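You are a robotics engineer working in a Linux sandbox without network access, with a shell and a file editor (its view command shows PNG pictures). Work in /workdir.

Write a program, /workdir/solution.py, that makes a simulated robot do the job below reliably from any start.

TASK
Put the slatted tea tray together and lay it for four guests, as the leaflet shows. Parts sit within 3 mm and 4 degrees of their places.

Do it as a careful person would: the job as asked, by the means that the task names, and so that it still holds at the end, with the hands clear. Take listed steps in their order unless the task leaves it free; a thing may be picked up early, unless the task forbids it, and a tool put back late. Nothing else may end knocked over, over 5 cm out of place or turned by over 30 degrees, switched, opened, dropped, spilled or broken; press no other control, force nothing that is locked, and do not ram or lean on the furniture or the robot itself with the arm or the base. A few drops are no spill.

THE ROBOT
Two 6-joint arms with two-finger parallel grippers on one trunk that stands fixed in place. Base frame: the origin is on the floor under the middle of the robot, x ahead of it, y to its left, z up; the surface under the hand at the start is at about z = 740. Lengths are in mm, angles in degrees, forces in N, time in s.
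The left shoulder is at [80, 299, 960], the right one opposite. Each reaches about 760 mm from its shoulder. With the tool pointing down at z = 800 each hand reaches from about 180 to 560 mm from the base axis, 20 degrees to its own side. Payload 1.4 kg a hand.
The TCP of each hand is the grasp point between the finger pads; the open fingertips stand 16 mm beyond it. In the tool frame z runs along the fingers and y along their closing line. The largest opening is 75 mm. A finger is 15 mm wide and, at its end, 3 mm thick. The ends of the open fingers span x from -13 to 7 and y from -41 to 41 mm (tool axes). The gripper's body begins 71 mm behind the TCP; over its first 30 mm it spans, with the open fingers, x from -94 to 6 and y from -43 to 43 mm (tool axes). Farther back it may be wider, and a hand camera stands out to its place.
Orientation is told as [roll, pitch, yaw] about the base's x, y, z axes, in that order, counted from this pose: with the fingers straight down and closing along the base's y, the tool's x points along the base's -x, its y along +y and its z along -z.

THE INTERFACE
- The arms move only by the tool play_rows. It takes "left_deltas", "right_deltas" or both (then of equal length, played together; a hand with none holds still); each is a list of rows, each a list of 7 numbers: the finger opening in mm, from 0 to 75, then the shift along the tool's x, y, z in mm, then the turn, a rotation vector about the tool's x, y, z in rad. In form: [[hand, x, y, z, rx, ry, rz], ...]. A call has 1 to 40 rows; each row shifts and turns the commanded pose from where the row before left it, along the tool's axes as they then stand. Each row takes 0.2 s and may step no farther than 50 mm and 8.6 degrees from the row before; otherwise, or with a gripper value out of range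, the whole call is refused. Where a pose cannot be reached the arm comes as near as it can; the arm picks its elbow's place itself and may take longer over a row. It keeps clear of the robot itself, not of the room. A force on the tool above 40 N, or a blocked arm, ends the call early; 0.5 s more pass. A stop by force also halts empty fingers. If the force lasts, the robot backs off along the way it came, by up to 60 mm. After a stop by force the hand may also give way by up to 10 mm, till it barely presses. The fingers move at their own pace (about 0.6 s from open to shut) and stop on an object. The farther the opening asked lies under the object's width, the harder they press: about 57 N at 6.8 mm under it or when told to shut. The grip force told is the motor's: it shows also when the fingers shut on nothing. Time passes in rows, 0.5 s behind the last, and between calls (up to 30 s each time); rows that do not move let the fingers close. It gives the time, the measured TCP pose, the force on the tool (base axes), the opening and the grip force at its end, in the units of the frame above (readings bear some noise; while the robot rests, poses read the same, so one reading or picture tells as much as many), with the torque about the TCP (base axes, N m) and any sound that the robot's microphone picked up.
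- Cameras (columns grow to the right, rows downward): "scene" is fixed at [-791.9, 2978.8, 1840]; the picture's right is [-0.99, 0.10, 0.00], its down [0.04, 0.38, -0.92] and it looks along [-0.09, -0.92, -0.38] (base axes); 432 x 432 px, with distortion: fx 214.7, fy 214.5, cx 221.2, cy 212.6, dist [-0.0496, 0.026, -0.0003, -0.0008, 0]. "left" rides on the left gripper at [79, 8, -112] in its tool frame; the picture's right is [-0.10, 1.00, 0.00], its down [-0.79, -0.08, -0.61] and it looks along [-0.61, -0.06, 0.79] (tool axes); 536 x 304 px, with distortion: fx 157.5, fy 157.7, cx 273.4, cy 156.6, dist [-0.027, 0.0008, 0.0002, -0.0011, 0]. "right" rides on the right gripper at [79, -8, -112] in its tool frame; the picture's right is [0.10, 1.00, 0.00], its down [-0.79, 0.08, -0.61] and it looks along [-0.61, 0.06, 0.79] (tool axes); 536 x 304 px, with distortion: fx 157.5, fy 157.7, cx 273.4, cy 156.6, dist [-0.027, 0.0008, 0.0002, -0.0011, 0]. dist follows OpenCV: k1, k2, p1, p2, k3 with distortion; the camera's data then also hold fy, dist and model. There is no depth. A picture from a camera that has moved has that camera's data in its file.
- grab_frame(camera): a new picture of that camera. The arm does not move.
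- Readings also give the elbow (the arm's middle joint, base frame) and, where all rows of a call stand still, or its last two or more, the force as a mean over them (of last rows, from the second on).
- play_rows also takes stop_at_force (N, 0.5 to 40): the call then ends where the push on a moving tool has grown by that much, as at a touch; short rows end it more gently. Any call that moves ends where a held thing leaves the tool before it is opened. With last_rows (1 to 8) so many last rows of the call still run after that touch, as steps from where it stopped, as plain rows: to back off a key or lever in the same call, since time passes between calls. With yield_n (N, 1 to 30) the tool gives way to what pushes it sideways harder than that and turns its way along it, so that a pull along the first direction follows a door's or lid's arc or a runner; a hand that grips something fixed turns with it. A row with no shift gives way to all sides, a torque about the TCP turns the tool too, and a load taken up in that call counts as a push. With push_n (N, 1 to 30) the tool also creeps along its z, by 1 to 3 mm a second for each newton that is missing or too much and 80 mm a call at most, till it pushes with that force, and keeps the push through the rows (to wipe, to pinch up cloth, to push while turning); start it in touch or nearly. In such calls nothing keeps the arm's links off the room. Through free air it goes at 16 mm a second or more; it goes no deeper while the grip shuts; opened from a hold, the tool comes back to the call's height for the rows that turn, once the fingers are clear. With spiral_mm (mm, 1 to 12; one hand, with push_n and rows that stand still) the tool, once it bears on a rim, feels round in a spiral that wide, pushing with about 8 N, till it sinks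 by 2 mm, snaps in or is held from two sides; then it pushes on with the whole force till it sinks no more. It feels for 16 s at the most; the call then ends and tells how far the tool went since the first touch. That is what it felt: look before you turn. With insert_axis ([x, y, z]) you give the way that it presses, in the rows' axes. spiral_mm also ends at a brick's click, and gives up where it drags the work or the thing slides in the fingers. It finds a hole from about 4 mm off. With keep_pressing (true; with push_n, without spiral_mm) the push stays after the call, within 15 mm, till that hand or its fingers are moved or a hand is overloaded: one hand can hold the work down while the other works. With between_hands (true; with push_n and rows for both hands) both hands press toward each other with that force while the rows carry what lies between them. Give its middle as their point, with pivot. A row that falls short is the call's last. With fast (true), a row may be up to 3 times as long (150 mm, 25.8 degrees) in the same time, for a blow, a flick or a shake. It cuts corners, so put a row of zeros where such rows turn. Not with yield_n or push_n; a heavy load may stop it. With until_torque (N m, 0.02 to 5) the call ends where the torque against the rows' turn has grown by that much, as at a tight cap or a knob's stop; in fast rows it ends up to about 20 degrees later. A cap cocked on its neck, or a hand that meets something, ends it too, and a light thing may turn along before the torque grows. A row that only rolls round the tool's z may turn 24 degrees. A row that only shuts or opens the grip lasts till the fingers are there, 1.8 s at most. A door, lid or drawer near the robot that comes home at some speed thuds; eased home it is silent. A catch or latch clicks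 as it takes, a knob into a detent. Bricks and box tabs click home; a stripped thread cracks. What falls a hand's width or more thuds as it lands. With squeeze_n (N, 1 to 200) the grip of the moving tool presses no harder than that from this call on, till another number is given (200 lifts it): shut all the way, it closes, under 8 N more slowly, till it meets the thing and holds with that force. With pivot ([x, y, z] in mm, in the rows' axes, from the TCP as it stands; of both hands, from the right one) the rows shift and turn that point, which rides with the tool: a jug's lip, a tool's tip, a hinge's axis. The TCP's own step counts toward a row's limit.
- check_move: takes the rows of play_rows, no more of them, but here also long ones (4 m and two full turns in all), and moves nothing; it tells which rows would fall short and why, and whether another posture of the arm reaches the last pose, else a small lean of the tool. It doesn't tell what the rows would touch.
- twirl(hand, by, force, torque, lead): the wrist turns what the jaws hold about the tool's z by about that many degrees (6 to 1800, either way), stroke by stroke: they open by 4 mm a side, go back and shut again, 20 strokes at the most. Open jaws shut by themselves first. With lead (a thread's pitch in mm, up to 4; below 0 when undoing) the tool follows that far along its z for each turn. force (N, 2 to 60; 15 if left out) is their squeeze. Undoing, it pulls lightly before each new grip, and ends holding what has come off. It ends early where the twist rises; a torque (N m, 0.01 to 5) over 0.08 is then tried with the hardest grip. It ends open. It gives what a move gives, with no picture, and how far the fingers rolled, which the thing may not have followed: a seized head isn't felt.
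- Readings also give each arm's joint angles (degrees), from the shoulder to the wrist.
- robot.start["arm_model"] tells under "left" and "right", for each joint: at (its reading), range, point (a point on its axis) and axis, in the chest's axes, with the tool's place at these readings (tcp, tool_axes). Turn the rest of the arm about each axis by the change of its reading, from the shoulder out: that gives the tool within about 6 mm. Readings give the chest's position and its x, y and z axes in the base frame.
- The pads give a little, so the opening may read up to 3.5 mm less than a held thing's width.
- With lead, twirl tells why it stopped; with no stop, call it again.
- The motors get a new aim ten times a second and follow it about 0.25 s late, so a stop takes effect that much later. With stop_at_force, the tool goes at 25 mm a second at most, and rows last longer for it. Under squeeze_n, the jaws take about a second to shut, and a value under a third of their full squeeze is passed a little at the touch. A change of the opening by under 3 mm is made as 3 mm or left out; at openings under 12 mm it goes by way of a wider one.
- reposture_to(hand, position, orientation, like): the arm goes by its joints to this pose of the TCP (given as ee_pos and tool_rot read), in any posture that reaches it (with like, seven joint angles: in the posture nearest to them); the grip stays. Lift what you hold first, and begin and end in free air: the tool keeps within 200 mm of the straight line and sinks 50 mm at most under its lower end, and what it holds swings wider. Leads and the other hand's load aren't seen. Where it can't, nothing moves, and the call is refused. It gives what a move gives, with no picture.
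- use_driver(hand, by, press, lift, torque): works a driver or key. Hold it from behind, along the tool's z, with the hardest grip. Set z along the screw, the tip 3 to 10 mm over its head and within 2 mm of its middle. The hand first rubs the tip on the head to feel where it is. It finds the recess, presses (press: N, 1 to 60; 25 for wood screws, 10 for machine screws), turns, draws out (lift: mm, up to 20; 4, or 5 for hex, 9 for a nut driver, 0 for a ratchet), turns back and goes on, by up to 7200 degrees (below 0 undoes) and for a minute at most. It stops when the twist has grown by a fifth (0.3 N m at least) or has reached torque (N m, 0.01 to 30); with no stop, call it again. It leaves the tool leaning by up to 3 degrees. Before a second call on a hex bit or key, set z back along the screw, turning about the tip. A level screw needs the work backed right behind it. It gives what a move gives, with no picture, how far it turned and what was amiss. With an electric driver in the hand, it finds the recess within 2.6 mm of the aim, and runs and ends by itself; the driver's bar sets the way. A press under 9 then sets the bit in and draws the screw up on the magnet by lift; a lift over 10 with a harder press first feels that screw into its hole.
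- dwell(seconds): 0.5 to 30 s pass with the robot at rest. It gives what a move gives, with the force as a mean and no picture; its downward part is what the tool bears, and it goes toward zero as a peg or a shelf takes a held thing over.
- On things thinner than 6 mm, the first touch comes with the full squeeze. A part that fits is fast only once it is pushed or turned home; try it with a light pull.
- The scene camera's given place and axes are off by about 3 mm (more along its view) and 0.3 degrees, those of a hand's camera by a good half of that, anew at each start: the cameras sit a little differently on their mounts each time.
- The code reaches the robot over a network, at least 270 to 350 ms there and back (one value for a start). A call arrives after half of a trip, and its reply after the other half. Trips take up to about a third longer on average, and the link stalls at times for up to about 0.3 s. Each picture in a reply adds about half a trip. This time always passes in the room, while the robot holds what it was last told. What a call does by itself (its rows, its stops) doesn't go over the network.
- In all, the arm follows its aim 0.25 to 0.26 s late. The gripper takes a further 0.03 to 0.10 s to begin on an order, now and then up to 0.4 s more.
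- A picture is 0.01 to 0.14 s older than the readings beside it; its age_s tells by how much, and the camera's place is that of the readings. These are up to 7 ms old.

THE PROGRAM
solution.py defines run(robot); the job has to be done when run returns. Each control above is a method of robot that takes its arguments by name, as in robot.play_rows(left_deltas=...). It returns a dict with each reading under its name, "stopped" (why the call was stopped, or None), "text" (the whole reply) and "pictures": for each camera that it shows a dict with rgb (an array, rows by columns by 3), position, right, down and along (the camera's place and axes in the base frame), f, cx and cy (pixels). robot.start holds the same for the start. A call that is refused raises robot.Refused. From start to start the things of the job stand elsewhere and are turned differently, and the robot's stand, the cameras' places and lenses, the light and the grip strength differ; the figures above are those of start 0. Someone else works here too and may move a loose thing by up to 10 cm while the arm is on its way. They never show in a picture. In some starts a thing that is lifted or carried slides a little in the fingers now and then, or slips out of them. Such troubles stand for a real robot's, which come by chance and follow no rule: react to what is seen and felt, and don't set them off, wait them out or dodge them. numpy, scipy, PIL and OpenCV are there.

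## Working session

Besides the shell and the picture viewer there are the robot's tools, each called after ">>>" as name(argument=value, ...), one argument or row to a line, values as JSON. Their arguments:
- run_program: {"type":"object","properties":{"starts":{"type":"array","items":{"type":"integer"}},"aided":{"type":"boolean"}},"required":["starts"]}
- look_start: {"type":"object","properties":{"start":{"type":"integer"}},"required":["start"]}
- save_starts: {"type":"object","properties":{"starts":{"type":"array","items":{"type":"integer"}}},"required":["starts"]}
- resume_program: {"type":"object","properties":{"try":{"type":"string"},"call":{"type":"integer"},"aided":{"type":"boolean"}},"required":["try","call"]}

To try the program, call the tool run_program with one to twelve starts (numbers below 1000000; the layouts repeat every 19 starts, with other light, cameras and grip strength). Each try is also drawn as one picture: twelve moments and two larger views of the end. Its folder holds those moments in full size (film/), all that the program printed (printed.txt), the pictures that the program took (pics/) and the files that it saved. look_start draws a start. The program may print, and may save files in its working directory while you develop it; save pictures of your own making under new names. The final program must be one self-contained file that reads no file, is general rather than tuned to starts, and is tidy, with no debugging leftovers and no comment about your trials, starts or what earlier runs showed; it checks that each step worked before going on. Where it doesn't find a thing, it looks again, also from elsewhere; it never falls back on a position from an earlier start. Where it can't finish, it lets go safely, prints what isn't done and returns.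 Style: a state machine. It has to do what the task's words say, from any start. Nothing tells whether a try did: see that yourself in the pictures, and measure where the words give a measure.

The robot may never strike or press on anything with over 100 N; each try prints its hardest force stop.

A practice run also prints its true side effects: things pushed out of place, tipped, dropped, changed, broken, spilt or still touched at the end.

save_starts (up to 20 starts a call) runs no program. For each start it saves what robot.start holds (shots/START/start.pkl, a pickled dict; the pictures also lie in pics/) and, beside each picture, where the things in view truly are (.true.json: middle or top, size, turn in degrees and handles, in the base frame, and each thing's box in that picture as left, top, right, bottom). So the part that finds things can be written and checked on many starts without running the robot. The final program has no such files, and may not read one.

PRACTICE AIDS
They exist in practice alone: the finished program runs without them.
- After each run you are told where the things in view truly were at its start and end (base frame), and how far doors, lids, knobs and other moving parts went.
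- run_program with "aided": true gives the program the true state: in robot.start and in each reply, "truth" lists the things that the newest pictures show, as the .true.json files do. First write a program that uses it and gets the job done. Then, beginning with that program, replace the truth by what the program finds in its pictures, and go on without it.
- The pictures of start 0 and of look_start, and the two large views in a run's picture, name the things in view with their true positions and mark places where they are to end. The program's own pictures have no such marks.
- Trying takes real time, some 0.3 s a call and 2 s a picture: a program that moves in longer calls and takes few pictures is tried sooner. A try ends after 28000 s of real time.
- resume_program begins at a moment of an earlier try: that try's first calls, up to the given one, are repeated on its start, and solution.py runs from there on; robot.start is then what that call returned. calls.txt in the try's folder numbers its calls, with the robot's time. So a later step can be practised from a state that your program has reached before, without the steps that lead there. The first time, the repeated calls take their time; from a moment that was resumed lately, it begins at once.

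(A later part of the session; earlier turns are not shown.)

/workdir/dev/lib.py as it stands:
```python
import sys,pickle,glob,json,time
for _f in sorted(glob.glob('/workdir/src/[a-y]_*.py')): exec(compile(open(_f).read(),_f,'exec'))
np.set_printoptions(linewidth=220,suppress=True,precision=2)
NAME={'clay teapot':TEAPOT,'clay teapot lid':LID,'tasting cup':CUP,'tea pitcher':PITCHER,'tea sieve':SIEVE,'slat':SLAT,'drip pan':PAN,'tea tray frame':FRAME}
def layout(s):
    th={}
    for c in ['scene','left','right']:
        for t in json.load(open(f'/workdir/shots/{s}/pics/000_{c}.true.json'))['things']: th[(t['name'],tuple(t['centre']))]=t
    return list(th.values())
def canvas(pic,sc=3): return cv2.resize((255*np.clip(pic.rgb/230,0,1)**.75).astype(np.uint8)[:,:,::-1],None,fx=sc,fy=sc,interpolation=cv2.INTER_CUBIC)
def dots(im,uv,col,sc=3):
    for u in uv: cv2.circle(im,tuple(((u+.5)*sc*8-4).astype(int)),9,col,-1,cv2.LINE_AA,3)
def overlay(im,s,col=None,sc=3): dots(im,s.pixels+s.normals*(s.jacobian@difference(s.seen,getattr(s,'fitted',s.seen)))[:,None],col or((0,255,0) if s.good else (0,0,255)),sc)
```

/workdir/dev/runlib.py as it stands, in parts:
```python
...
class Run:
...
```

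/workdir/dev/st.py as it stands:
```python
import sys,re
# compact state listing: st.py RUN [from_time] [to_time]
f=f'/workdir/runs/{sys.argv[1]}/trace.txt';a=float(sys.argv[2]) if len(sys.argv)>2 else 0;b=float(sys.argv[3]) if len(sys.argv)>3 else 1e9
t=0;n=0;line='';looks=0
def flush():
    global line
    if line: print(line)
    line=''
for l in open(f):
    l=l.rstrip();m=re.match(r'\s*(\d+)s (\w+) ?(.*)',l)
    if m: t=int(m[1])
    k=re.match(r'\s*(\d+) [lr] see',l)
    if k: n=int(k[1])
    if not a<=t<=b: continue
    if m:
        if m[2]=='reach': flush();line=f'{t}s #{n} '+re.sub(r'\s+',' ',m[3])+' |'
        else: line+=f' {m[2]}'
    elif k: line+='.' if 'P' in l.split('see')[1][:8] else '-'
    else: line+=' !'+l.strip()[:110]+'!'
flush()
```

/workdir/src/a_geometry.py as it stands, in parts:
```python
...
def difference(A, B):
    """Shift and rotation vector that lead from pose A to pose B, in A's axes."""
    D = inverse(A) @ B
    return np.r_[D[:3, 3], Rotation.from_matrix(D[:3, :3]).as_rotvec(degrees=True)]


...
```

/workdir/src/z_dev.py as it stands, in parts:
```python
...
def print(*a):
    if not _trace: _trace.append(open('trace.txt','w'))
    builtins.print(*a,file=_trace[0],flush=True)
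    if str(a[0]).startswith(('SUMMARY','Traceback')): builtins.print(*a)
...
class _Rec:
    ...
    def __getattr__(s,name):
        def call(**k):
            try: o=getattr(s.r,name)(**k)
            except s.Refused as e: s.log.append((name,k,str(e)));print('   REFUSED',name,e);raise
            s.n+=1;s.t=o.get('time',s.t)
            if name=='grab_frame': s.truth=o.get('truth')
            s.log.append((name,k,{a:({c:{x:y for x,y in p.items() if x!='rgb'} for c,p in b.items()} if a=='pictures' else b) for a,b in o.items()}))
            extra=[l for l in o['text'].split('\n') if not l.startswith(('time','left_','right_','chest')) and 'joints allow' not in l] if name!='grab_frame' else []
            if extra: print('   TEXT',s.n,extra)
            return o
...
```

>>> run_program(
  starts=[2,3,4,7,8,9,14,18],
  aided=true,
)

```text
start 2: the program ran to its end; ended at 1238 s after 857 calls; force stops 0; side effects: none; picture: runs/020_start2/film.png
truly, at the start (base frame, mm): drip pan middle [357.0, 591.0, 752.0], turned 5.0 degrees; slat middle [243.0, 313.0, 746.0], turned 3.0 degrees; slat middle [292.0, 78.0, 746.0], turned -15.0 degrees; slat middle [402.0, 83.0, 746.0], turned -6.0 degrees; slat middle [462.0, 94.0, 746.0], turned 1.0 degrees; slat middle [526.0, 107.0, 746.0], turned -6.0 degrees; slat middle [583.0, 84.0, 746.0], turned 1.0 degrees; clay teapot middle [462.0, 853.0, 768.0], turned -55.0 degrees; clay teapot lid middle [547.0, 677.0, 754.0], turned -93.0 degrees; tea pitcher middle [472.0, -67.0, 773.0], turned -78.0 degrees; tea sieve middle [312.0, -89.0, 753.0], turned 176.0 degrees; tasting cup middle [565.0, 609.0, 756.0], turned -2.0 degrees; tasting cup middle [571.0, 290.0, 756.0], turned 39.0 degrees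; tasting cup middle [559.0, 412.0, 756.0], turned -119.0 degrees; tea tray frame middle [370.0, 350.0, 764.0], turned -90.0 degrees; jasmine middle [425.0, -690.0, 758.0], turned -65.0 degrees
truly, at the end (base frame, mm): drip pan middle [371.0, 350.0, 760.0], turned 90.0 degrees; slat middle [369.0, 251.0, 782.0], turned 90.0 degrees; slat middle [369.0, 450.0, 782.0], turned 90.0 degrees; slat middle [370.0, 411.0, 782.0], turned 90.0 degrees; slat middle [371.0, 370.0, 782.0], turned 90.0 degrees; slat middle [371.0, 330.0, 782.0], turned -90.0 degrees; slat middle [371.0, 290.0, 782.0], turned -90.0 degrees; clay teapot middle [405.0, 409.0, 816.0], turned -90.0 degrees; clay teapot lid middle [405.0, 409.0, 851.0], turned 136.0 degrees; tea pitcher middle [405.0, 290.0, 821.0], turned 90.0 degrees; tea sieve middle [405.0, 290.0, 853.0], turned 175.0 degrees; tasting cup middle [324.0, 321.0, 804.0], turned -73.0 degrees; tasting cup middle [323.0, 383.0, 804.0], turned 59.0 degrees; tasting cup middle [323.0, 442.0, 804.0], turned 30.0 degrees; tasting cup middle [325.0, 257.0, 804.0], turned 0.0 degrees; tea tray frame middle [370.0, 350.0, 764.0], turned -90.0 degrees
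SUMMARY troubles 1 [('pitcher', 2)] undone []

start 3: the program ran to its end; ended at 926 s after 638 calls; force stops 0; side effects: none; picture: runs/020_start3/film.png
truly, at the start (base frame, mm): drip pan middle [644.0, 195.0, 752.0], turned -52.0 degrees; slat middle [209.0, -121.0, 746.0], turned -52.0 degrees; slat middle [236.0, -198.0, 746.0], turned -44.0 degrees; slat middle [342.0, -176.0, 746.0], turned -47.0 degrees; slat middle [354.0, -240.0, 746.0], turned -49.0 degrees; slat middle [423.0, -276.0, 746.0], turned -47.0 degrees; slat middle [465.0, -411.0, 746.0], turned 32.0 degrees; clay teapot middle [802.0, 307.0, 768.0], turned 14.0 degrees; clay teapot lid middle [694.0, 362.0, 754.0], turned 7.0 degrees; tea pitcher middle [413.0, -466.0, 773.0], turned -47.0 degrees; tea sieve middle [253.0, -379.0, 753.0], turned 44.0 degrees; tasting cup middle [699.0, 1.0, 756.0], turned 34.0 degrees; tasting cup middle [635.0, -73.0, 756.0], turned -37.0 degrees; tasting cup middle [593.0, -151.0, 756.0], turned -35.0 degrees; tasting cup middle [531.0, -193.0, 756.0], turned -120.0 degrees; tea tray frame middle [474.0, 21.0, 764.0], turned -135.0 degrees
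truly, at the end (base frame, mm): drip pan middle [478.0, 21.0, 760.0], turned 45.0 degrees; slat middle [546.0, 92.0, 782.0], turned 45.0 degrees; slat middle [167.0, -224.0, 746.0], turned -44.0 degrees; slat middle [518.0, 63.0, 782.0], turned -135.0 degrees; slat middle [489.0, 35.0, 782.0], turned 45.0 degrees; slat middle [460.0, 6.0, 782.0], turned 45.0 degrees; slat middle [432.0, -22.0, 782.0], turned 45.0 degrees; clay teapot middle [802.0, 307.0, 768.0], turned 14.0 degrees; tea pitcher middle [413.0, -466.0, 773.0], turned -47.0 degrees; tea sieve middle [253.0, -379.0, 753.0], turned 44.0 degrees; tasting cup middle [635.0, -73.0, 756.0], turned -37.0 degrees; tasting cup middle [593.0, -151.0, 756.0], turned -35.0 degrees; tasting cup middle [531.0, -193.0, 756.0], turned -120.0 degrees; tea tray frame middle [474.0, 21.0, 764.0], turned -135.0 degrees
SUMMARY troubles 1 [('slat 6', 0), ('pitcher', 0), ('teapot', 0), ('sieve', 0), ('lid', 0), ('cup 1', 0), ('cup 2', 0), ('cup 3', 0), ('cup 4', 0)] undone ['slat 6', 'pitcher', 'teapot', 'sieve', 'lid', 'cup 1', 'cup 2', 'cup 3', 'cup 4']

start 4: the program ran to its end; ended at 1291 s after 857 calls; force stops 0; side effects: none; picture: runs/020_start4/film.png
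truly, at the start (base frame, mm): drip pan middle [326.0, 629.0, 752.0], turned 0.0 degrees; slat middle [240.0, 166.0, 746.0], turned 2.0 degrees; slat middle [295.0, 149.0, 746.0], turned 1.0 degrees; slat middle [357.0, 135.0, 746.0], turned -6.0 degrees; slat middle [415.0, 149.0, 746.0], turned 0.0 degrees; slat middle [479.0, 146.0, 746.0], turned 2.0 degrees; slat middle [609.0, 63.0, 746.0], turned 3.0 degrees; clay teapot middle [509.0, 823.0, 768.0], turned 29.0 degrees; clay teapot lid middle [235.0, 908.0, 754.0], turned 101.0 degrees; tea pitcher middle [478.0, 0.0, 773.0], turned -39.0 degrees; tea sieve middle [365.0, -100.0, 753.0], turned 68.0 degrees; tasting cup middle [512.0, 690.0, 756.0], turned 54.0 degrees; tasting cup middle [466.0, 481.0, 756.0], turned -119.0 degrees; tasting cup middle [460.0, 365.0, 756.0], turned -89.0 degrees; tasting cup middle [469.0, 283.0, 756.0], turned -87.0 degrees; tea tray frame middle [320.0, 400.0, 764.0], turned -90.0 degrees
truly, at the end (base frame, mm): drip pan middle [320.0, 400.0, 760.0], turned 90.0 degrees; slat middle [320.0, 340.0, 782.0], turned 90.0 degrees; slat middle [320.0, 499.0, 782.0], turned 90.0 degrees; slat middle [320.0, 460.0, 782.0], turned 90.0 degrees; slat middle [320.0, 420.0, 782.0], turned 90.0 degrees; slat middle [320.0, 380.0, 782.0], turned 90.0 degrees; slat middle [320.0, 301.0, 782.0], turned -90.0 degrees; clay teapot middle [355.0, 459.0, 816.0], turned -89.0 degrees; clay teapot lid middle [354.0, 459.0, 851.0], turned 138.0 degrees; tea pitcher middle [355.0, 337.0, 821.0], turned 90.0 degrees; tea sieve middle [354.0, 337.0, 853.0], turned -122.0 degrees; tasting cup middle [273.0, 305.0, 804.0], turned 104.0 degrees; tasting cup middle [274.0, 431.0, 804.0],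 turned -48.0 degrees; tasting cup middle [274.0, 368.0, 804.0], turned 21.0 degrees; tasting cup middle [272.0, 493.0, 804.0], turned -97.0 degrees; tea tray frame middle [320.0, 400.0, 764.0], turned -90.0 degrees
SUMMARY troubles 1 [] undone []

start 7: the program ran to its end; ended at 1316 s after 814 calls; force stops 0; side effects: none; picture: runs/020_start7/film.png
truly, at the start (base frame, mm): drip pan middle [377.0, 614.0, 752.0], turned -16.0 degrees; slat middle [285.0, 77.0, 746.0], turned 1.0 degrees; slat middle [357.0, 78.0, 746.0], turned 0.0 degrees; slat middle [409.0, 61.0, 746.0], turned 4.0 degrees; slat middle [472.0, 103.0, 746.0], turned 3.0 degrees; slat middle [531.0, 122.0, 746.0], turned -1.0 degrees; slat middle [659.0, 32.0, 746.0], turned 67.0 degrees; clay teapot middle [458.0, 823.0, 768.0], turned 138.0 degrees; clay teapot lid middle [295.0, 817.0, 754.0], turned -4.0 degrees; tea pitcher middle [476.0, -135.0, 773.0], turned 58.0 degrees; tea sieve middle [323.0, -75.0, 753.0], turned 21.0 degrees; tasting cup middle [497.0, 470.0, 756.0], turned -91.0 degrees; tasting cup middle [562.0, 380.0, 756.0], turned 155.0 degrees; tasting cup middle [564.0, 551.0, 756.0], turned 150.0 degrees; tea tray frame middle [370.0, 350.0, 764.0], turned -90.0 degrees
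truly, at the end (base frame, mm): drip pan middle [365.0, 589.0, 752.0], turned 0.0 degrees; slat middle [357.0, 78.0, 746.0], turned 0.0 degrees; slat middle [409.0, 61.0, 746.0], turned 4.0 degrees; slat middle [472.0, 103.0, 746.0], turned 3.0 degrees; slat middle [531.0, 122.0, 746.0], turned -1.0 degrees; slat middle [659.0, 32.0, 746.0], turned 67.0 degrees; clay teapot middle [458.0, 823.0, 768.0], turned 138.0 degrees; clay teapot lid middle [295.0, 817.0, 754.0], turned -4.0 degrees; tea pitcher middle [476.0, -135.0, 773.0], turned 58.0 degrees; tasting cup middle [564.0, 551.0, 756.0], turned 150.0 degrees; tasting cup middle [566.0, 293.0, 756.0], turned 148.0 degrees; tea tray frame middle [371.0, 348.0, 764.0], turned -90.0 degrees; jasmine middle [425.0, -690.0, 758.0], turned -65.0 degrees; oolong middle [355.0, -775.0, 758.0], turned -90.0 degrees
SUMMARY troubles 0 [('drip pan', 8), ('slat 1', 0), ('slat 2', 0), ('slat 3', 0), ('slat 4', 0), ('slat 5', 0), ('slat 6', 0), ('pitcher', 0), ('teapot', 0), ('sieve', 0), ('lid', 0), ('cup 1', 0), ('cup 2', 0), ('cup 3', 0), ('cup 4', 0)] undone ['drip pan', 'slat 1', 'slat 2', 'slat 3', 'slat 4', 'slat 5', 'slat 6', 'pitcher', 'teapot', 'sieve', 'lid', 'cup 1', 'cup 2', 'cup 3', 'cup 4']

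start 8: the program ran to its end; ended at 872 s after 599 calls; force stops 1, the hardest at 40 N; side effects: none; picture: runs/020_start8/film.png
truly, at the start (base frame, mm): drip pan middle [329.0, 597.0, 752.0], turned 1.0 degrees; slat middle [231.0, 119.0, 746.0], turned 0.0 degrees; slat middle [283.0, 89.0, 746.0], turned 5.0 degrees; slat middle [364.0, 77.0, 746.0], turned 0.0 degrees; slat middle [427.0, 107.0, 746.0], turned -1.0 degrees; slat middle [475.0, 91.0, 746.0], turned 1.0 degrees; slat middle [547.0, 105.0, 746.0], turned 6.0 degrees; clay teapot middle [332.0, 766.0, 768.0], turned -119.0 degrees; clay teapot lid middle [237.0, 779.0, 754.0], turned -17.0 degrees; tea pitcher middle [670.0, 72.0, 773.0], turned -50.0 degrees; tea sieve middle [406.0, -79.0, 753.0], turned 113.0 degrees; tasting cup middle [545.0, 522.0, 756.0], turned 87.0 degrees; tasting cup middle [484.0, 413.0, 756.0], turned 126.0 degrees; tasting cup middle [529.0, 314.0, 756.0], turned 58.0 degrees; tasting cup middle [480.0, 236.0, 756.0], turned -92.0 degrees; tea tray frame middle [320.0, 350.0, 764.0], turned -90.0 degrees
truly, at the end (base frame, mm): slat middle [311.0, 379.0, 782.0], turned 89.0 degrees; slat middle [312.0, 419.0, 782.0], turned 89.0 degrees; slat middle [312.0, 459.0, 782.0], turned 89.0 degrees; slat middle [310.0, 300.0, 782.0], turned 89.0 degrees; slat middle [312.0, 339.0, 782.0], turned 89.0 degrees; slat middle [310.0, 260.0, 782.0], turned 89.0 degrees; clay teapot middle [332.0, 766.0, 768.0], turned -119.0 degrees; tea pitcher middle [456.0, 211.0, 773.0], turned -14.0 degrees; tasting cup middle [545.0, 522.0, 756.0], turned 87.0 degrees; tasting cup middle [484.0, 413.0, 756.0], turned 126.0 degrees; tea tray frame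 middle [311.0, 359.0, 764.0], turned -91.0 degrees; jasmine middle [375.0, -690.0, 758.0], turned -65.0 degrees; oolong middle [305.0, -775.0, 758.0], turned -90.0 degrees; tea brick middle [455.0, -785.0, 751.0], turned -15.0 degrees
SUMMARY troubles 4 [('pitcher', 0), ('teapot', 0), ('sieve', 0), ('lid', 0), ('cup 1', 0), ('cup 2', 0), ('cup 3', 0), ('cup 4', 0)] undone ['pitcher', 'teapot', 'sieve', 'lid', 'cup 1', 'cup 2', 'cup 3', 'cup 4']

start 9: the program ran to its end; ended at 1534 s after 1037 calls; force stops 0; side effects: none; picture: runs/020_start9/film.png
truly, at the start (base frame, mm): drip pan middle [416.0, 614.0, 752.0], turned -5.0 degrees; slat middle [332.0, 116.0, 746.0], turned -9.0 degrees; slat middle [394.0, 86.0, 746.0], turned 1.0 degrees; slat middle [449.0, 118.0, 746.0], turned -4.0 degrees; slat middle [512.0, 88.0, 746.0], turned 5.0 degrees; slat middle [571.0, 105.0, 746.0], turned -2.0 degrees; slat middle [654.0, 59.0, 746.0], turned -10.0 degrees; clay teapot middle [535.0, 779.0, 768.0], turned 47.0 degrees; clay teapot lid middle [369.0, 786.0, 754.0], turned 151.0 degrees; tea pitcher middle [382.0, -199.0, 773.0], turned -89.0 degrees; tea sieve middle [354.0, -56.0, 753.0], turned 117.0 degrees; tasting cup middle [618.0, 531.0, 756.0], turned 151.0 degrees; tasting cup middle [556.0, 438.0, 756.0], turned -106.0 degrees; tasting cup middle [665.0, 318.0, 756.0], turned -96.0 degrees; tasting cup middle [590.0, 350.0, 756.0], turned -89.0 degrees; tea tray frame middle [420.0, 350.0, 764.0], turned -90.0 degrees
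truly, at the end (base frame, mm): tea tray frame middle [420.0, 351.0, 764.0], turned -90.0 degrees; jasmine middle [475.0, -690.0, 758.0], turned -65.0 degrees; oolong middle [405.0, -775.0, 758.0], turned -90.0 degrees
SUMMARY troubles 0 [('cup 2', 2), ('cup 3', 2), ('cup 4', 0)] undone ['cup 4']

start 14: the program ran to its end; ended at 1213 s after 847 calls; force stops 0; side effects: none; picture: runs/020_start14/film.png
truly, at the start (base frame, mm): drip pan middle [387.0, 640.0, 752.0], turned 6.0 degrees; slat middle [262.0, 65.0, 746.0], turned -1.0 degrees; slat middle [347.0, 84.0, 746.0], turned 7.0 degrees; slat middle [407.0, 71.0, 746.0], turned 2.0 degrees; slat middle [457.0, 74.0, 746.0], turned 1.0 degrees; slat middle [590.0, 176.0, 746.0], turned 4.0 degrees; slat middle [672.0, 21.0, 746.0], turned 65.0 degrees; clay teapot middle [318.0, 802.0, 768.0], turned -173.0 degrees; clay teapot lid middle [579.0, 779.0, 754.0], turned 101.0 degrees; tea pitcher middle [509.0, -69.0, 773.0], turned -110.0 degrees; tea sieve middle [355.0, -92.0, 753.0], turned -160.0 degrees; tasting cup middle [532.0, 453.0, 756.0], turned -165.0 degrees; tasting cup middle [570.0, 564.0, 756.0], turned -4.0 degrees; tasting cup middle [524.0, 339.0, 756.0], turned 107.0 degrees; tasting cup middle [510.0, 200.0, 756.0], turned 7.0 degrees; tea tray frame middle [370.0, 350.0, 764.0], turned -90.0 degrees
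truly, at the end (base frame, mm): drip pan middle [370.0, 350.0, 760.0], turned 90.0 degrees; slat middle [370.0, 450.0, 782.0], turned 90.0 degrees; slat middle [370.0, 410.0, 782.0], turned 90.0 degrees; slat middle [369.0, 370.0, 782.0], turned 90.0 degrees; slat middle [370.0, 330.0, 782.0], turned 90.0 degrees; slat middle [369.0, 291.0, 782.0], turned -90.0 degrees; slat middle [369.0, 251.0, 782.0], turned 90.0 degrees; clay teapot middle [404.0, 410.0, 816.0], turned -89.0 degrees; clay teapot lid middle [404.0, 412.0, 851.0], turned -67.0 degrees; tea pitcher middle [405.0, 290.0, 821.0], turned 89.0 degrees; tea sieve middle [404.0, 289.0, 853.0], turned -169.0 degrees; tasting cup middle [322.0, 318.0, 804.0], turned 6.0 degrees; tasting cup middle [324.0, 257.0, 804.0], turned 58.0 degrees; tasting cup middle [323.0, 382.0, 804.0], turned -22.0 degrees; tasting cup middle [323.0, 444.0, 804.0], turned -24.0 degrees; tea tray frame middle [370.0, 350.0, 764.0], turned -90.0 degrees
SUMMARY troubles 0 [] undone []

start 18: the program ran to its end; ended at 1168 s after 743 calls; force stops 25, the hardest at 40 N; side effects: none; picture: runs/020_start18/film.png
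truly, at the start (base frame, mm): drip pan middle [438.0, 601.0, 752.0], turned 178.0 degrees; slat middle [316.0, 18.0, 746.0], turned 4.0 degrees; slat middle [387.0, 71.0, 746.0], turned -2.0 degrees; slat middle [451.0, 67.0, 746.0], turned 12.0 degrees; slat middle [521.0, 86.0, 746.0], turned -1.0 degrees; slat middle [601.0, 156.0, 746.0], turned -2.0 degrees; slat middle [681.0, 2.0, 746.0], turned -20.0 degrees; clay teapot middle [432.0, 872.0, 768.0], turned 176.0 degrees; clay teapot lid middle [401.0, 767.0, 754.0], turned 119.0 degrees; tea pitcher middle [373.0, -137.0, 773.0], turned -28.0 degrees; tea sieve middle [495.0, -146.0, 753.0], turned -13.0 degrees; tasting cup middle [671.0, 670.0, 756.0], turned -177.0 degrees; tasting cup middle [571.0, 397.0, 756.0], turned -86.0 degrees; tasting cup middle [555.0, 290.0, 756.0], turned 78.0 degrees; tasting cup middle [573.0, 472.0, 756.0], turned 21.0 degrees; tea tray frame middle [420.0, 350.0, 764.0], turned -90.0 degrees
truly, at the end (base frame, mm): slat middle [421.0, 450.0, 782.0], turned 90.0 degrees; slat middle [420.0, 410.0, 782.0], turned 90.0 degrees; slat middle [419.0, 369.0, 782.0], turned 90.0 degrees; slat middle [421.0, 290.0, 782.0], turned -90.0 degrees; slat middle [419.0, 250.0, 782.0], turned -90.0 degrees; clay teapot middle [452.0, 410.0, 816.0], turned -90.0 degrees; clay teapot lid middle [451.0, 412.0, 851.0], turned 123.0 degrees; tea pitcher middle [456.0, 290.0, 821.0], turned 91.0 degrees; tea sieve middle [456.0, 289.0, 853.0], turned -27.0 degrees; tasting cup middle [372.0, 443.0, 804.0], turned -22.0 degrees; tasting cup middle [372.0, 381.0, 804.0], turned 21.0 degrees; tasting cup middle [570.0, 471.0, 756.0], turned 22.0 degrees; tea tray frame middle [420.0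, 350.0, 764.0], turned -90.0 degrees; jasmine middle [475.0, -690.0, 758.0], turned -65.0 degrees; oolong middle [405.0, -775.0, 758.0], turned -90.0 degrees
SUMMARY troubles 25 [('drip pan', 2), ('cup 3', 0), ('cup 4', 0)] undone ['cup 3', 'cup 4']
```

```bash
cd /workdir; for s in 3 7 8 9 18; do echo "== $s"; python3 dev/st.py 020_start$s | cut -c1-330 | tail -7; done
```

```text
== 3
466s #297 slat 3 right fam 0 at [ 339.9 -248.3 740. ] tilt 0 to table [ 305. -135.] |. grasp.. carry.. set_down.. check..
506s #319 slat 3 left fam 0 at [ 302.6 -136.1 740. ] tilt 10 to slat 3 [479. 25.8] |. grasp.... carry.. set_down....... feel_in......... check..
613s #385 slat 4 right fam 0 at [ 406.7 -284.6 739.9] tilt 0 to slat 4 [450.5 -3.9] |. grasp.. !TEXT 394 ['stopped in row 6 (right hand): the held thing left the tool; the commanded pose is now the measured! !grasp: the right arm was stopped: stopped in row 6 (right hand): the held thing left the tool; the commanded p! recover.
643s #398 slat 4 right fam 0 at [ 404.2 -282.9 740. ] tilt 0 to slat 4 [450.4 -3.9] |. grasp.. carry.. set_down..... check..
682s #428 slat 5 right fam 0 at [ 446.9 -419.7 739.5] tilt 10 to slat 5 [421.3 -30.4] |. grasp.. carry.. set_down.... feel_in....... check..
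749s #472 slat 6 right fam 0 at [ 152.5 -228. 740.1] tilt 30 to table [ 245. -225.] | !TEXT 473 ["right hand out of reach, approached as far as the arm can: row 20 (row 20: the arm would meet the r!- search !TEXT 475 ['right hand out of reach, approached as far as the arm can: row 2 (row 2: joint 4 at its end (1 is a!- !TEXT 477
922s #635 slat 6 right fam 0 at [ 152.7 -228.3 740.1] tilt 30 to table [ 245. -225.] | !TEXT 636 ['right hand out of reach, approached as far as the arm can: row 4 (row 4: joint 4 at its end (1 is a!- search give_up finish !TEXT 638 ['right hand out of reach, approached as far as the arm can: row 1 (row 1: joint 4 at its end (1 
== 7
194s #117 drip pan left fam 0 at [365.1 584.8 740. ] tilt 0 to drip pan [371.2 347.2] |. grasp... carry.. set_down... feel_in.... feel_in.... feel_in...... feel_in..... feel_in.... feel_in.. put_aside carry.. set_down.... check..
344s #210 drip pan left fam 0 at [365.8 584.6 740.1] tilt 10 to drip pan [371.9 346.7] |. grasp... carry.. set_down..... feel_in........ feel_in..... feel_in.... feel_in......... feel_in........ feel_in.. put_aside carry.. set_down..... check..
542s #345 drip pan left fam 0 at [364.3 584.4 740.1] tilt 10 to drip pan [375.1 346.4] |. grasp... carry.. set_down... feel_in.... feel_in.... feel_in.... feel_in.... feel_in.... feel_in.. put_aside carry.. set_down... check..
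677s #426 drip pan left fam 0 at [362.9 614.8 740.1] tilt 0 to drip pan [372.6 344.4] |. grasp... carry.. set_down... feel_in..... feel_in.... feel_in.... feel_in.... feel_in..... feel_in.. put_aside carry.. set_down.... check..
832s #516 drip pan left fam 0 at [366.1 613.9 740. ] tilt 0 to drip pan [372.1 345.7] |. grasp... carry.. set_down... feel_in..... feel_in..... feel_in.... feel_in.... feel_in.... feel_in.. put_aside carry.. set_down... check..
978s #603 drip pan left fam 0 at [366.5 614.4 740. ] tilt 10 to drip pan [372.5 345.4] |. grasp... carry.. set_down..... feel_in.... feel_in.... feel_in.... feel_in...... feel_in..... feel_in.. put_aside carry.. set_down....... check..
1148s #711 drip pan left fam 0 at [392.8 643.7 740. ] tilt 10 to drip pan [371.6 344. ] |. grasp...... carry.. set_down.... feel_in....... feel_in..... feel_in.... feel_in.... feel_in.... feel_in.. put_aside carry.. set_down.. check.. give_up finish !Not done: drip pan, slat 1, slat 2, slat 3, slat 4, slat 5, slat 6, pitcher, te
== 8
391s #278 slat 5 left fam 0 at [430. 92.4 740.1] tilt 0 to slat 5 [333.8 279.6] |. grasp..... !TEXT 295 ['stopped in row 6 (left hand): the held thing left the tool; the commanded pose is now the measured ! !grasp: the left arm was stopped: stopped in row 6 (left hand): the held thing left the tool; the commanded pos! recover.
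422s #299 slat 5 left fam 0 at [431.9 90.4 740. ] tilt 0 to slat 5 [334. 279.7] |. grasp.... carry.. set_down..... check..
470s #335 slat 6 left fam 0 at [550.1 84. 739.8] tilt 20 to slat 6 [332.1 239.6] |. grasp..... carry.. set_down..... feel_in....... check..
550s #391 pitcher left fam 0 at [671.2 43.9 739.8] tilt 50 to table [455. 105.] |. grasp....---- !TEXT 417 ['stopped in row 6 (left hand): the held thing left the tool; the commanded pose is now the measured ! !grasp: the left arm was stopped: stopped in row 6 (left hand): the held thing left the tool; the commanded pos! recover
783s #556 pitcher left fam 0 at [418.9 160.4 740. ] tilt 0 to pitcher [370.3 278.6] | !TEXT 557 ['stops so far: 1, the hardest at 40 N']!. grasp !TEXT 559 ['stops so far: 1, the hardest at 40 N']!. !grasp: the pitcher is not where it was! recover !TEXT 561 ['stops so far: 1, the hardest at 40 N']!.
795s #562 pitcher left fam 0 at [457.2 175.3 740. ] tilt 0 to pitcher [370.2 278.3] | !TEXT 563 ['stops so far: 1, the hardest at 40 N']!- search !TEXT 565 ['stops so far: 1, the hardest at 40 N']!- !TEXT 567 ['stops so far: 1, the hardest at 40 N']!.
806s #568 pitcher left fam 0 at [469.6 189.6 740. ] tilt 0 to table [455. 135.] | !TEXT 569 ['stops so far: 1, the hardest at 40 N']!. grasp !TEXT 571 ['stops so far: 1, the hardest at 40 N']!. !TEXT 573 ['stops so far: 1, the hardest at 40 N']! !TEXT 574 ['stops so far: 1, the hardest at 40 N']!. !TEXT 576 ['stops so far: 1, th
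== 9
928s #644 sieve left fam 0 at [344.9 -57. 740.4] tilt 0 to sieve [447.3 288. ] |. grasp... carry.. set_down.. check..
967s #668 lid left fam 0 at [363.4 782.9 740.1] tilt 30 to lid [448.6 408.7] |. grasp... carry.. set_down....... check..
1023s #707 cup 1 left fam 0 at [582.7 346.8 739.7] tilt 0 to cup 1 [367.2 442.1] |. grasp..... carry.. set_down.... check..
1077s #743 cup 2 left fam 0 at [549.3 434.6 739.9] tilt 10 to cup 2 [366.9 380.2] |. grasp...... carry.. set_down........... check..
1150s #797 cup 2 left fam 0 at [365.2 379.2 788.6] tilt 0 to cup 2 [367.1 380.1] |. grasp.. carry.. set_down..... check..
1196s #827 cup 3 left fam 0 at [612.8 527.7 739.6] tilt 30 to cup 3 [366.4 317.9] |. grasp..... carry.. set_down............... check..
1279s #890 cup 3 left fam 0 at [364.8 319.9 788.5] tilt 10 to cup 3 [366.5 318.2] |. grasp.. carry.. set_down.. check.. search------------ search....------ search-...-------- search------------ search.....------- search give_up finish !Not done: cup 4! !SUMMARY troubles 0 [('cup 2', 2), ('cup 3', 2), ('cup 4', 0)] undone ['cup 4
== 18
761s #497 teapot left fam 0 at [340.8 675.3 740.3] tilt 0 to teapot [424.3 427.6] |. grasp.. carry.. set_down................. check..
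846s #554 sieve right fam 0 at [ 488.9 -125.1 740.2] tilt 0 to table [395. -15.] |. grasp... carry.. set_down.. check..
890s #579 sieve left fam 0 at [395.4 -14.4 740.1] tilt 0 to sieve [430.4 308.5] |. grasp.. carry.. set_down.... check..
938s #607 lid left fam 0 at [352.8 784. 740. ] tilt 30 to lid [422.2 429. ] |. grasp.... carry.. set_down..... check..
992s #643 cup 1 left fam 0 at [539.9 420.5 739.8] tilt 0 to cup 1 [340.5 457.1] |. grasp.. carry.. set_down.. check..
1028s #664 cup 2 left fam 0 at [528.8 313.7 739.8] tilt 0 to cup 2 [343.9 395.3] |. grasp.. carry.. set_down... check..
1070s #688 cup 3 left fam 0 at [539.8 495.4 739.4] tilt 0 to cup 3 [347.5 333.2] |. grasp. !TEXT 693 ['stops so far: 1, the hardest at 40 N', 'stopped in row 10 (left hand): the force on the tool passed! !TEXT 694 ['stops so far: 1, the hardest at 40 N']! !grasp: the left arm was stopped: stopped in row 10 (left hand): the force
```

```bash
cd /workdir; sed -i "s/and 'joints allow' not in l\]/and 'joints allow' not in l and 'stops so far' not in l]/" src/z_dev.py; sed -i "s/    l=l.rstrip();m=/    if 'stops so far' in l and 'stopped' not in l or 'was stopped' in l: continue\n    l=l.rstrip();m=/" dev/st.py; echo == 7; head -42 runs/020_start7/trace.txt | tail -30 | cut -c1-190; echo == 18; grep -A16 "1070s reach" runs/020_start18/trace.txt | cut -c1-220; echo == 3;  grep -A12 "749s reach" runs/020_start3/trace.txt | cut -c1-330
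```

```text
== 7
     23 l see  8F P1.00   grasp [ 4.   5.3 58.3 -0.3  0.4 -0. ] T[377.0, 614.0, 752.0] -16.0 0
    42s grasp 
     25 l see  6F P1.00   grasp [ 2.7  1.  25.3 -0.2  0.3 -0.3] T[377.0, 614.0, 752.0] -16.0 0
     28 l see  7F P1.00   grasp [ 1.9 -1.2 23.2  0.4  0.3 -0.1] T[377.0, 614.0, 752.0] -16.0 0
     31 l see  7F P1.00   grasp [ 0.3  0.7 24.1 -0.1 -0.1  0.1] T[377.0, 614.0, 752.0] -16.0 0
     33 l see  6F P1.00   grasp [-0.5  1.4 -0.2 -0.4 -0.3  0.1] T[377.0, 614.0, 752.0] -16.0 0
    59s carry width 5.9
     36 l see  7F P1.00   inhand [ 1.8 -0.   2.3  0.3  0.4 -0. ]
     38 l see  5F P1.00   est [ 0.7 -1.4 53.6] yaw -0.6 lean 0.6 TRUE [ 1.   1.  45.7] yaw 0.0 tilt 1 inhand [ 1.8  0.1 -0.7  0.5  0.7 -0.1]
    65s set_down 
     40 l see  5F P1.00   est [ 2.5 -4.7 15.6] yaw 0.0 lean 1.1 TRUE [ 2.  -2.   8.7] yaw 0.0 tilt 1 inhand [ 1.8  0.2 -1.6  0.6  0.8 -0.1]
     43 l see  5F P1.00   est [-0.  -2.2 16.4] yaw 0.2 lean 0.8 TRUE [-1.   1.   9.7] yaw 0.0 tilt 1 inhand [ 1.8  0.2 -2.   0.6  0.8 -0.1]
     46 l see  5F P1.00   est [-0.8  0.1 19.1] yaw 0.1 lean 0.3 TRUE [-2.   3.  12.7] yaw 0.0 tilt 2 inhand [ 1.8  0.2 -2.3  0.7  0.8 -0.1]
     48 l see  5F P1.00   est [-0.5 -0.3  6.9] yaw 0.1 lean 0.6 TRUE [-2.   3.   0.7] yaw 0.0 tilt 0 inhand [ 1.8  0.  -2.5  1.3  1.2  0.1]
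    78s feel_in 
     50 l see  5F P1.00   est [-0.4 -0.8  6. ] yaw 0.2 lean 0.8 TRUE [-2.   3.   0.7] yaw 0.0 tilt 0 inhand [ 1.8 -0.2 -2.8  1.9  1.8  0.4]
     52 l see  5F P1.00   est [-0.2 -0.9 32.3] yaw 0.0 lean 0.5 TRUE [-1.   2.  25.7] yaw 0.0 tilt 2 inhand [ 1.8 -0.  -2.8  1.2  1.8  0.2]
     54 l see  5F P1.00   est [-0.8 -0.2 19.5] yaw -0.0 lean 0.3 TRUE [-1.   3.  12.7] yaw 0.0 tilt 2 inhand [ 1.8  0.1 -2.8  0.9  1.8  0.1]
     56 l see  5F P1.00   est [-0.1 -1.7  6.1] yaw 0.0 lean 0.7 TRUE [ 0.   2.  -0.3] yaw 0.0 tilt 0 inhand [ 1.8 -0.1 -2.9  1.5  2.3  0.2]
    93s feel_in 
     58 l see  5F P1.00   est [-0.3 -2.   5.9] yaw 0.0 lean 0.8 TRUE [0.  2.  0.7] yaw 0.0 tilt 0 inhand [ 1.8 -0.3 -3.   1.8  3.1  0.3]
     60 l see  5F P1.00   est [ 0.2 -2.  29.7] yaw -0.1 lean 0.5 TRUE [ 0.   1.  23.7] yaw 0.0 tilt 2 inhand [ 1.8 -0.1 -2.9  1.1  3.1  0.2]
     62 l see  5F P1.00   est [ 0.8  0.2 18.9] yaw -0.1 lean 0.1 TRUE [ 1.   3.  12.7] yaw 0.0 tilt 2 inhand [ 1.8 -0.  -2.8  0.9  3.1  0.1]
     64 l see  5F P1.00   est [-0.9 -0.2  6.9] yaw 0.0 lean 0.5 TRUE [-1.   3.   0.7] yaw 0.0 tilt 1 inhand [ 1.8 -0.1 -2.9  1.2  3.5  0.2]
   107s feel_in 
     66 l see  5F P1.00   est [-1.  -0.6  6.2] yaw 0.2 lean 0.7 TRUE [-1.   3.   0.7] yaw 0.0 tilt 0 inhand [ 1.8 -0.3 -2.9  1.6  4.2  0.3]
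     68 l see  5F P1.00   est [-0.2 -1.8 31.7] yaw 0.0 lean 0.6 TRUE [ 0.   1.  25.7] yaw 0.0 tilt 2 inhand [ 1.8 -0.1 -2.9  1.   4.3  0.2]
     70 l see  5F P1.00   est [-1.1  0.6 20.6] yaw 0.1 lean 0.2 TRUE [-1.   4.  14.7] yaw 0.0 tilt 2 inhand [ 1.8 -0.1 -2.8  0.7  4.3  0.1]
     73 l see  5F P1.00   est [-0.2 -1.7 17. ] yaw 0.0 lean 0.2 TRUE [-1.   1.  10.7] yaw 0.0 tilt 1 inhand [ 1.8 -0.1 -2.8  0.6  4.2  0.1]
     76 l see  5F P1.00   est [-0.3  0.2 19.3] yaw -0.1 lean 0.2 TRUE [ 0.   3.  12.7] yaw 0.0 tilt 2 inhand [ 1.9 -0.  -2.8  0.6  4.3  0.1]
== 18
  1070s reach cup 3 left fam 0 at [539.8 495.4 739.4] tilt 0 to cup 3 [347.5 333.2]
    690 l see  8F P1.00   grasp [-0.7 10.4 63.1  0.4 -0.1 -0.3]
  1076s grasp 
    692 l see  5  P1.00 ['teapot', 'lid']  grasp [-1.7  4.6 22.5  0.8 -0.  -0.4]
   TEXT 693 ['stops so far: 1, the hardest at 40 N', 'stopped in row 10 (left hand): the force on the tool passed its limit at 40 N (the readings are from after the stop); the commanded pose is now the measured one']
   TEXT 694 ['stops so far: 1, the hardest at 40 N']
grasp: the left arm was stopped: stopped in row 10 (left hand): the force on the tool passed its limit at 40 N (the readings are from after the stop); the commanded pose is now the measured one
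  1087s recover 
   TEXT 695 ['stops so far: 2, the hardest at 40 N', 'stopped in row 4 (left hand): the force on the tool passed its limit at 40 N (the readings are from after the stop); the commanded pose is now the measured one']
   TEXT 696 ['stops so far: 2, the hardest at 40 N']
recover: the left arm was stopped: stopped in row 4 (left hand): the force on the tool passed its limit at 40 N (the readings are from after the stop); the commanded pose is now the measured one
  1090s recover 
   TEXT 697 ['stops so far: 3, the hardest at 40 N', 'stopped in row 4 (left hand): the force on the tool passed its limit at 40 N (the readings are from after the stop); the commanded pose is now the measured one']
   TEXT 698 ['stops so far: 3, the hardest at 40 N']
recover: the left arm was stopped: stopped in row 4 (left hand): the force on the tool passed its limit at 40 N (the readings are from after the stop); the commanded pose is now the measured one
  1092s recover 
   TEXT 699 ['stops so far: 4, the hardest at 40 N', 'stopped in row 4 (left hand): the force on the tool passed its limit at 40 N (the readings are from after the stop); the commanded pose is now the measured one']
== 3
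   749s reach slat 6 right fam 0 at [ 152.5 -228.   740.1] tilt 30 to table [ 245. -225.]
   TEXT 473 ["right hand out of reach, approached as far as the arm can: row 20 (row 20: the arm would meet the robot's body; short by 8.0 mm and 1.0 degrees)"]
    474 r see  3  -- ['slat']  grasp [-57.7  -0.5 107.1  -0.4   0.3  -0.2] T[167.0, -224.0, 746.0] -44.0 0
   755s search 
   TEXT 475 ['right hand out of reach, approached as far as the arm can: row 2 (row 2: joint 4 at its end (1 is at the shoulder); short by 5.0 mm and 0.0 degrees)']
    476 r see  2  -- ['slat']  T[167.0, -224.0, 746.0] -44.0 0
   TEXT 477 ['right hand out of reach, approached as far as the arm can: row 1 (row 1: joint 4 at its end (1 is at the shoulder); short by 26.0 mm and 7.0 degrees)']
    478 r see  2  -- ['slat']  T[167.0, -224.0, 746.0] -44.0 0
   TEXT 479 ['right hand out of reach, approached as far as the arm can: row 1 (row 1: joint 4 at its end (1 is at the shoulder); short by 31.0 mm and 7.0 degrees)']
   TEXT 480 ['left hand out of reach, approached as far as the arm can: row 17 (row 17: the arm would meet the other arm; short by 31.0 mm and 5.0 degrees)']
    481 l see  6F -- ['slat']  T[167.0, -224.0, 746.0] -44.0 0
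    483 l see  7F -- ['slat']  T[167.0, -224.0, 746.0] -44.0 0
    485 l see  1F -- ['slat']  T[167.0, -224.0, 746.0] -44.0 0
```

```bash
cd /workdir/dev; python3 runlib.py 020_start7 s 33 36 40 48; head -12 ../runs/020_start7/trace.txt | cut -c1-150; python3 - <<'E'
from runlib import *
for name in ('020_start7','020_start2','020_start4','020_start14','020_start9','020_start18','020_start3','020_start8'):
    R=Run(name)
    for side,sg in(('left',1),('right',-1)):
        ls=[l for l in R.L['looks'] if l['side']==side];p=R.L['log']
        sh=[c[2]['pictures'][side] for c in R.calls if side in c[2].get('pictures',{})][0]
        print(name,side,difference(ls[0]['mount'],ls[-1]['mount']),ls[-1]['mount'][:3,3],sh['f'],sh['dist'][:2])
E
```

```text
     0s survey 
      0 l see  8F   
      0 r see  6F   
      5 l see  9F   
      7 l see 10F   
      9 l see  8F   
     11 l see  2    
     14 r see  9F   
     16 r see  9F   
     18 r see  2    
     20 r see  0    
    36s reach drip pan left fam 0 at [379.8 609.5 740. ] tilt 0 to drip pan [370.7 347.1]
020_start7 left [-0.04 -0.07 -0.1   0.01  0.   -0.01] [  81.92    6.94 -113.13] 157.5 [-0.03  0.  ]
020_start7 right [ 0.   -0.03 -0.05  0.01  0.   -0.  ] [  80.73   -7.77 -113.11] 157.5 [-0.03  0.  ]
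COUNT 341 339
020_start2 left [ 0.01 -0.01 -0.01  0.   -0.    0.  ] [  77.46    7.98 -110.81] 157.5 [-0.03  0.  ]
020_start2 right [-0.03 -0.05 -0.08 -0.    0.   -0.01] [  80.97   -7.7  -111.81] 157.5 [-0.03  0.  ]
COUNT 339 338
020_start4 left [-0.02 -0.07 -0.05  0.    0.   -0.01] [  79.19    8.8  -110.18] 157.5 [-0.03  0.  ]
020_start4 right [ 0.03 -0.04 -0.02  0.01 -0.02 -0.03] [  78.73   -8.45 -109.78] 157.5 [-0.03  0.  ]
020_start14 left [-0.06 -0.   -0.02  0.02  0.03  0.04] [  78.62    6.65 -110.84] 157.5 [-0.03  0.  ]
020_start14 right [ 0.   -0.03  0.04 -0.01 -0.    0.  ] [  77.85   -6.36 -111.55] 157.5 [-0.03  0.  ]
COUNT 419 418
020_start9 left [ 0.03 -0.05 -0.01 -0.    0.   -0.01] [  79.31    8.5  -113.59] 157.5 [-0.03  0.  ]
020_start9 right [-0.04 -0.07 -0.04 -0.01 -0.   -0.01] [  79.28  -10.57 -111.97] 157.5 [-0.03  0.  ]
COUNT 278 276
020_start18 left [-0.03 -0.05 -0.02  0.01  0.02  0.03] [  77.81    9.5  -111.16] 157.5 [-0.03  0.  ]
020_start18 right [-0.07 -0.1   0.05 -0.    0.02  0.02] [  79.5    -7.67 -108.73] 157.5 [-0.03  0.  ]
020_start3 left [-0.01 -0.02 -0.05  0.01  0.01 -0.  ] [  80.09    8.41 -112.87] 157.5 [-0.03  0.  ]
020_start3 right [-0.04 -0.03 -0.01 -0.    0.01  0.  ] [  80.49   -7.84 -111.45] 157.5 [-0.03  0.  ]
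020_start8 left [-0.05 -0.05 -0.06 -0.    0.01 -0.  ] [  78.47    8.79 -113.98] 157.5 [-0.03  0.  ]
020_start8 right [-0.06 -0.02  0.04  0.01  0.01  0.01] [  77.98   -9.39 -109.53] 157.5 [-0.03  0.  ]
```

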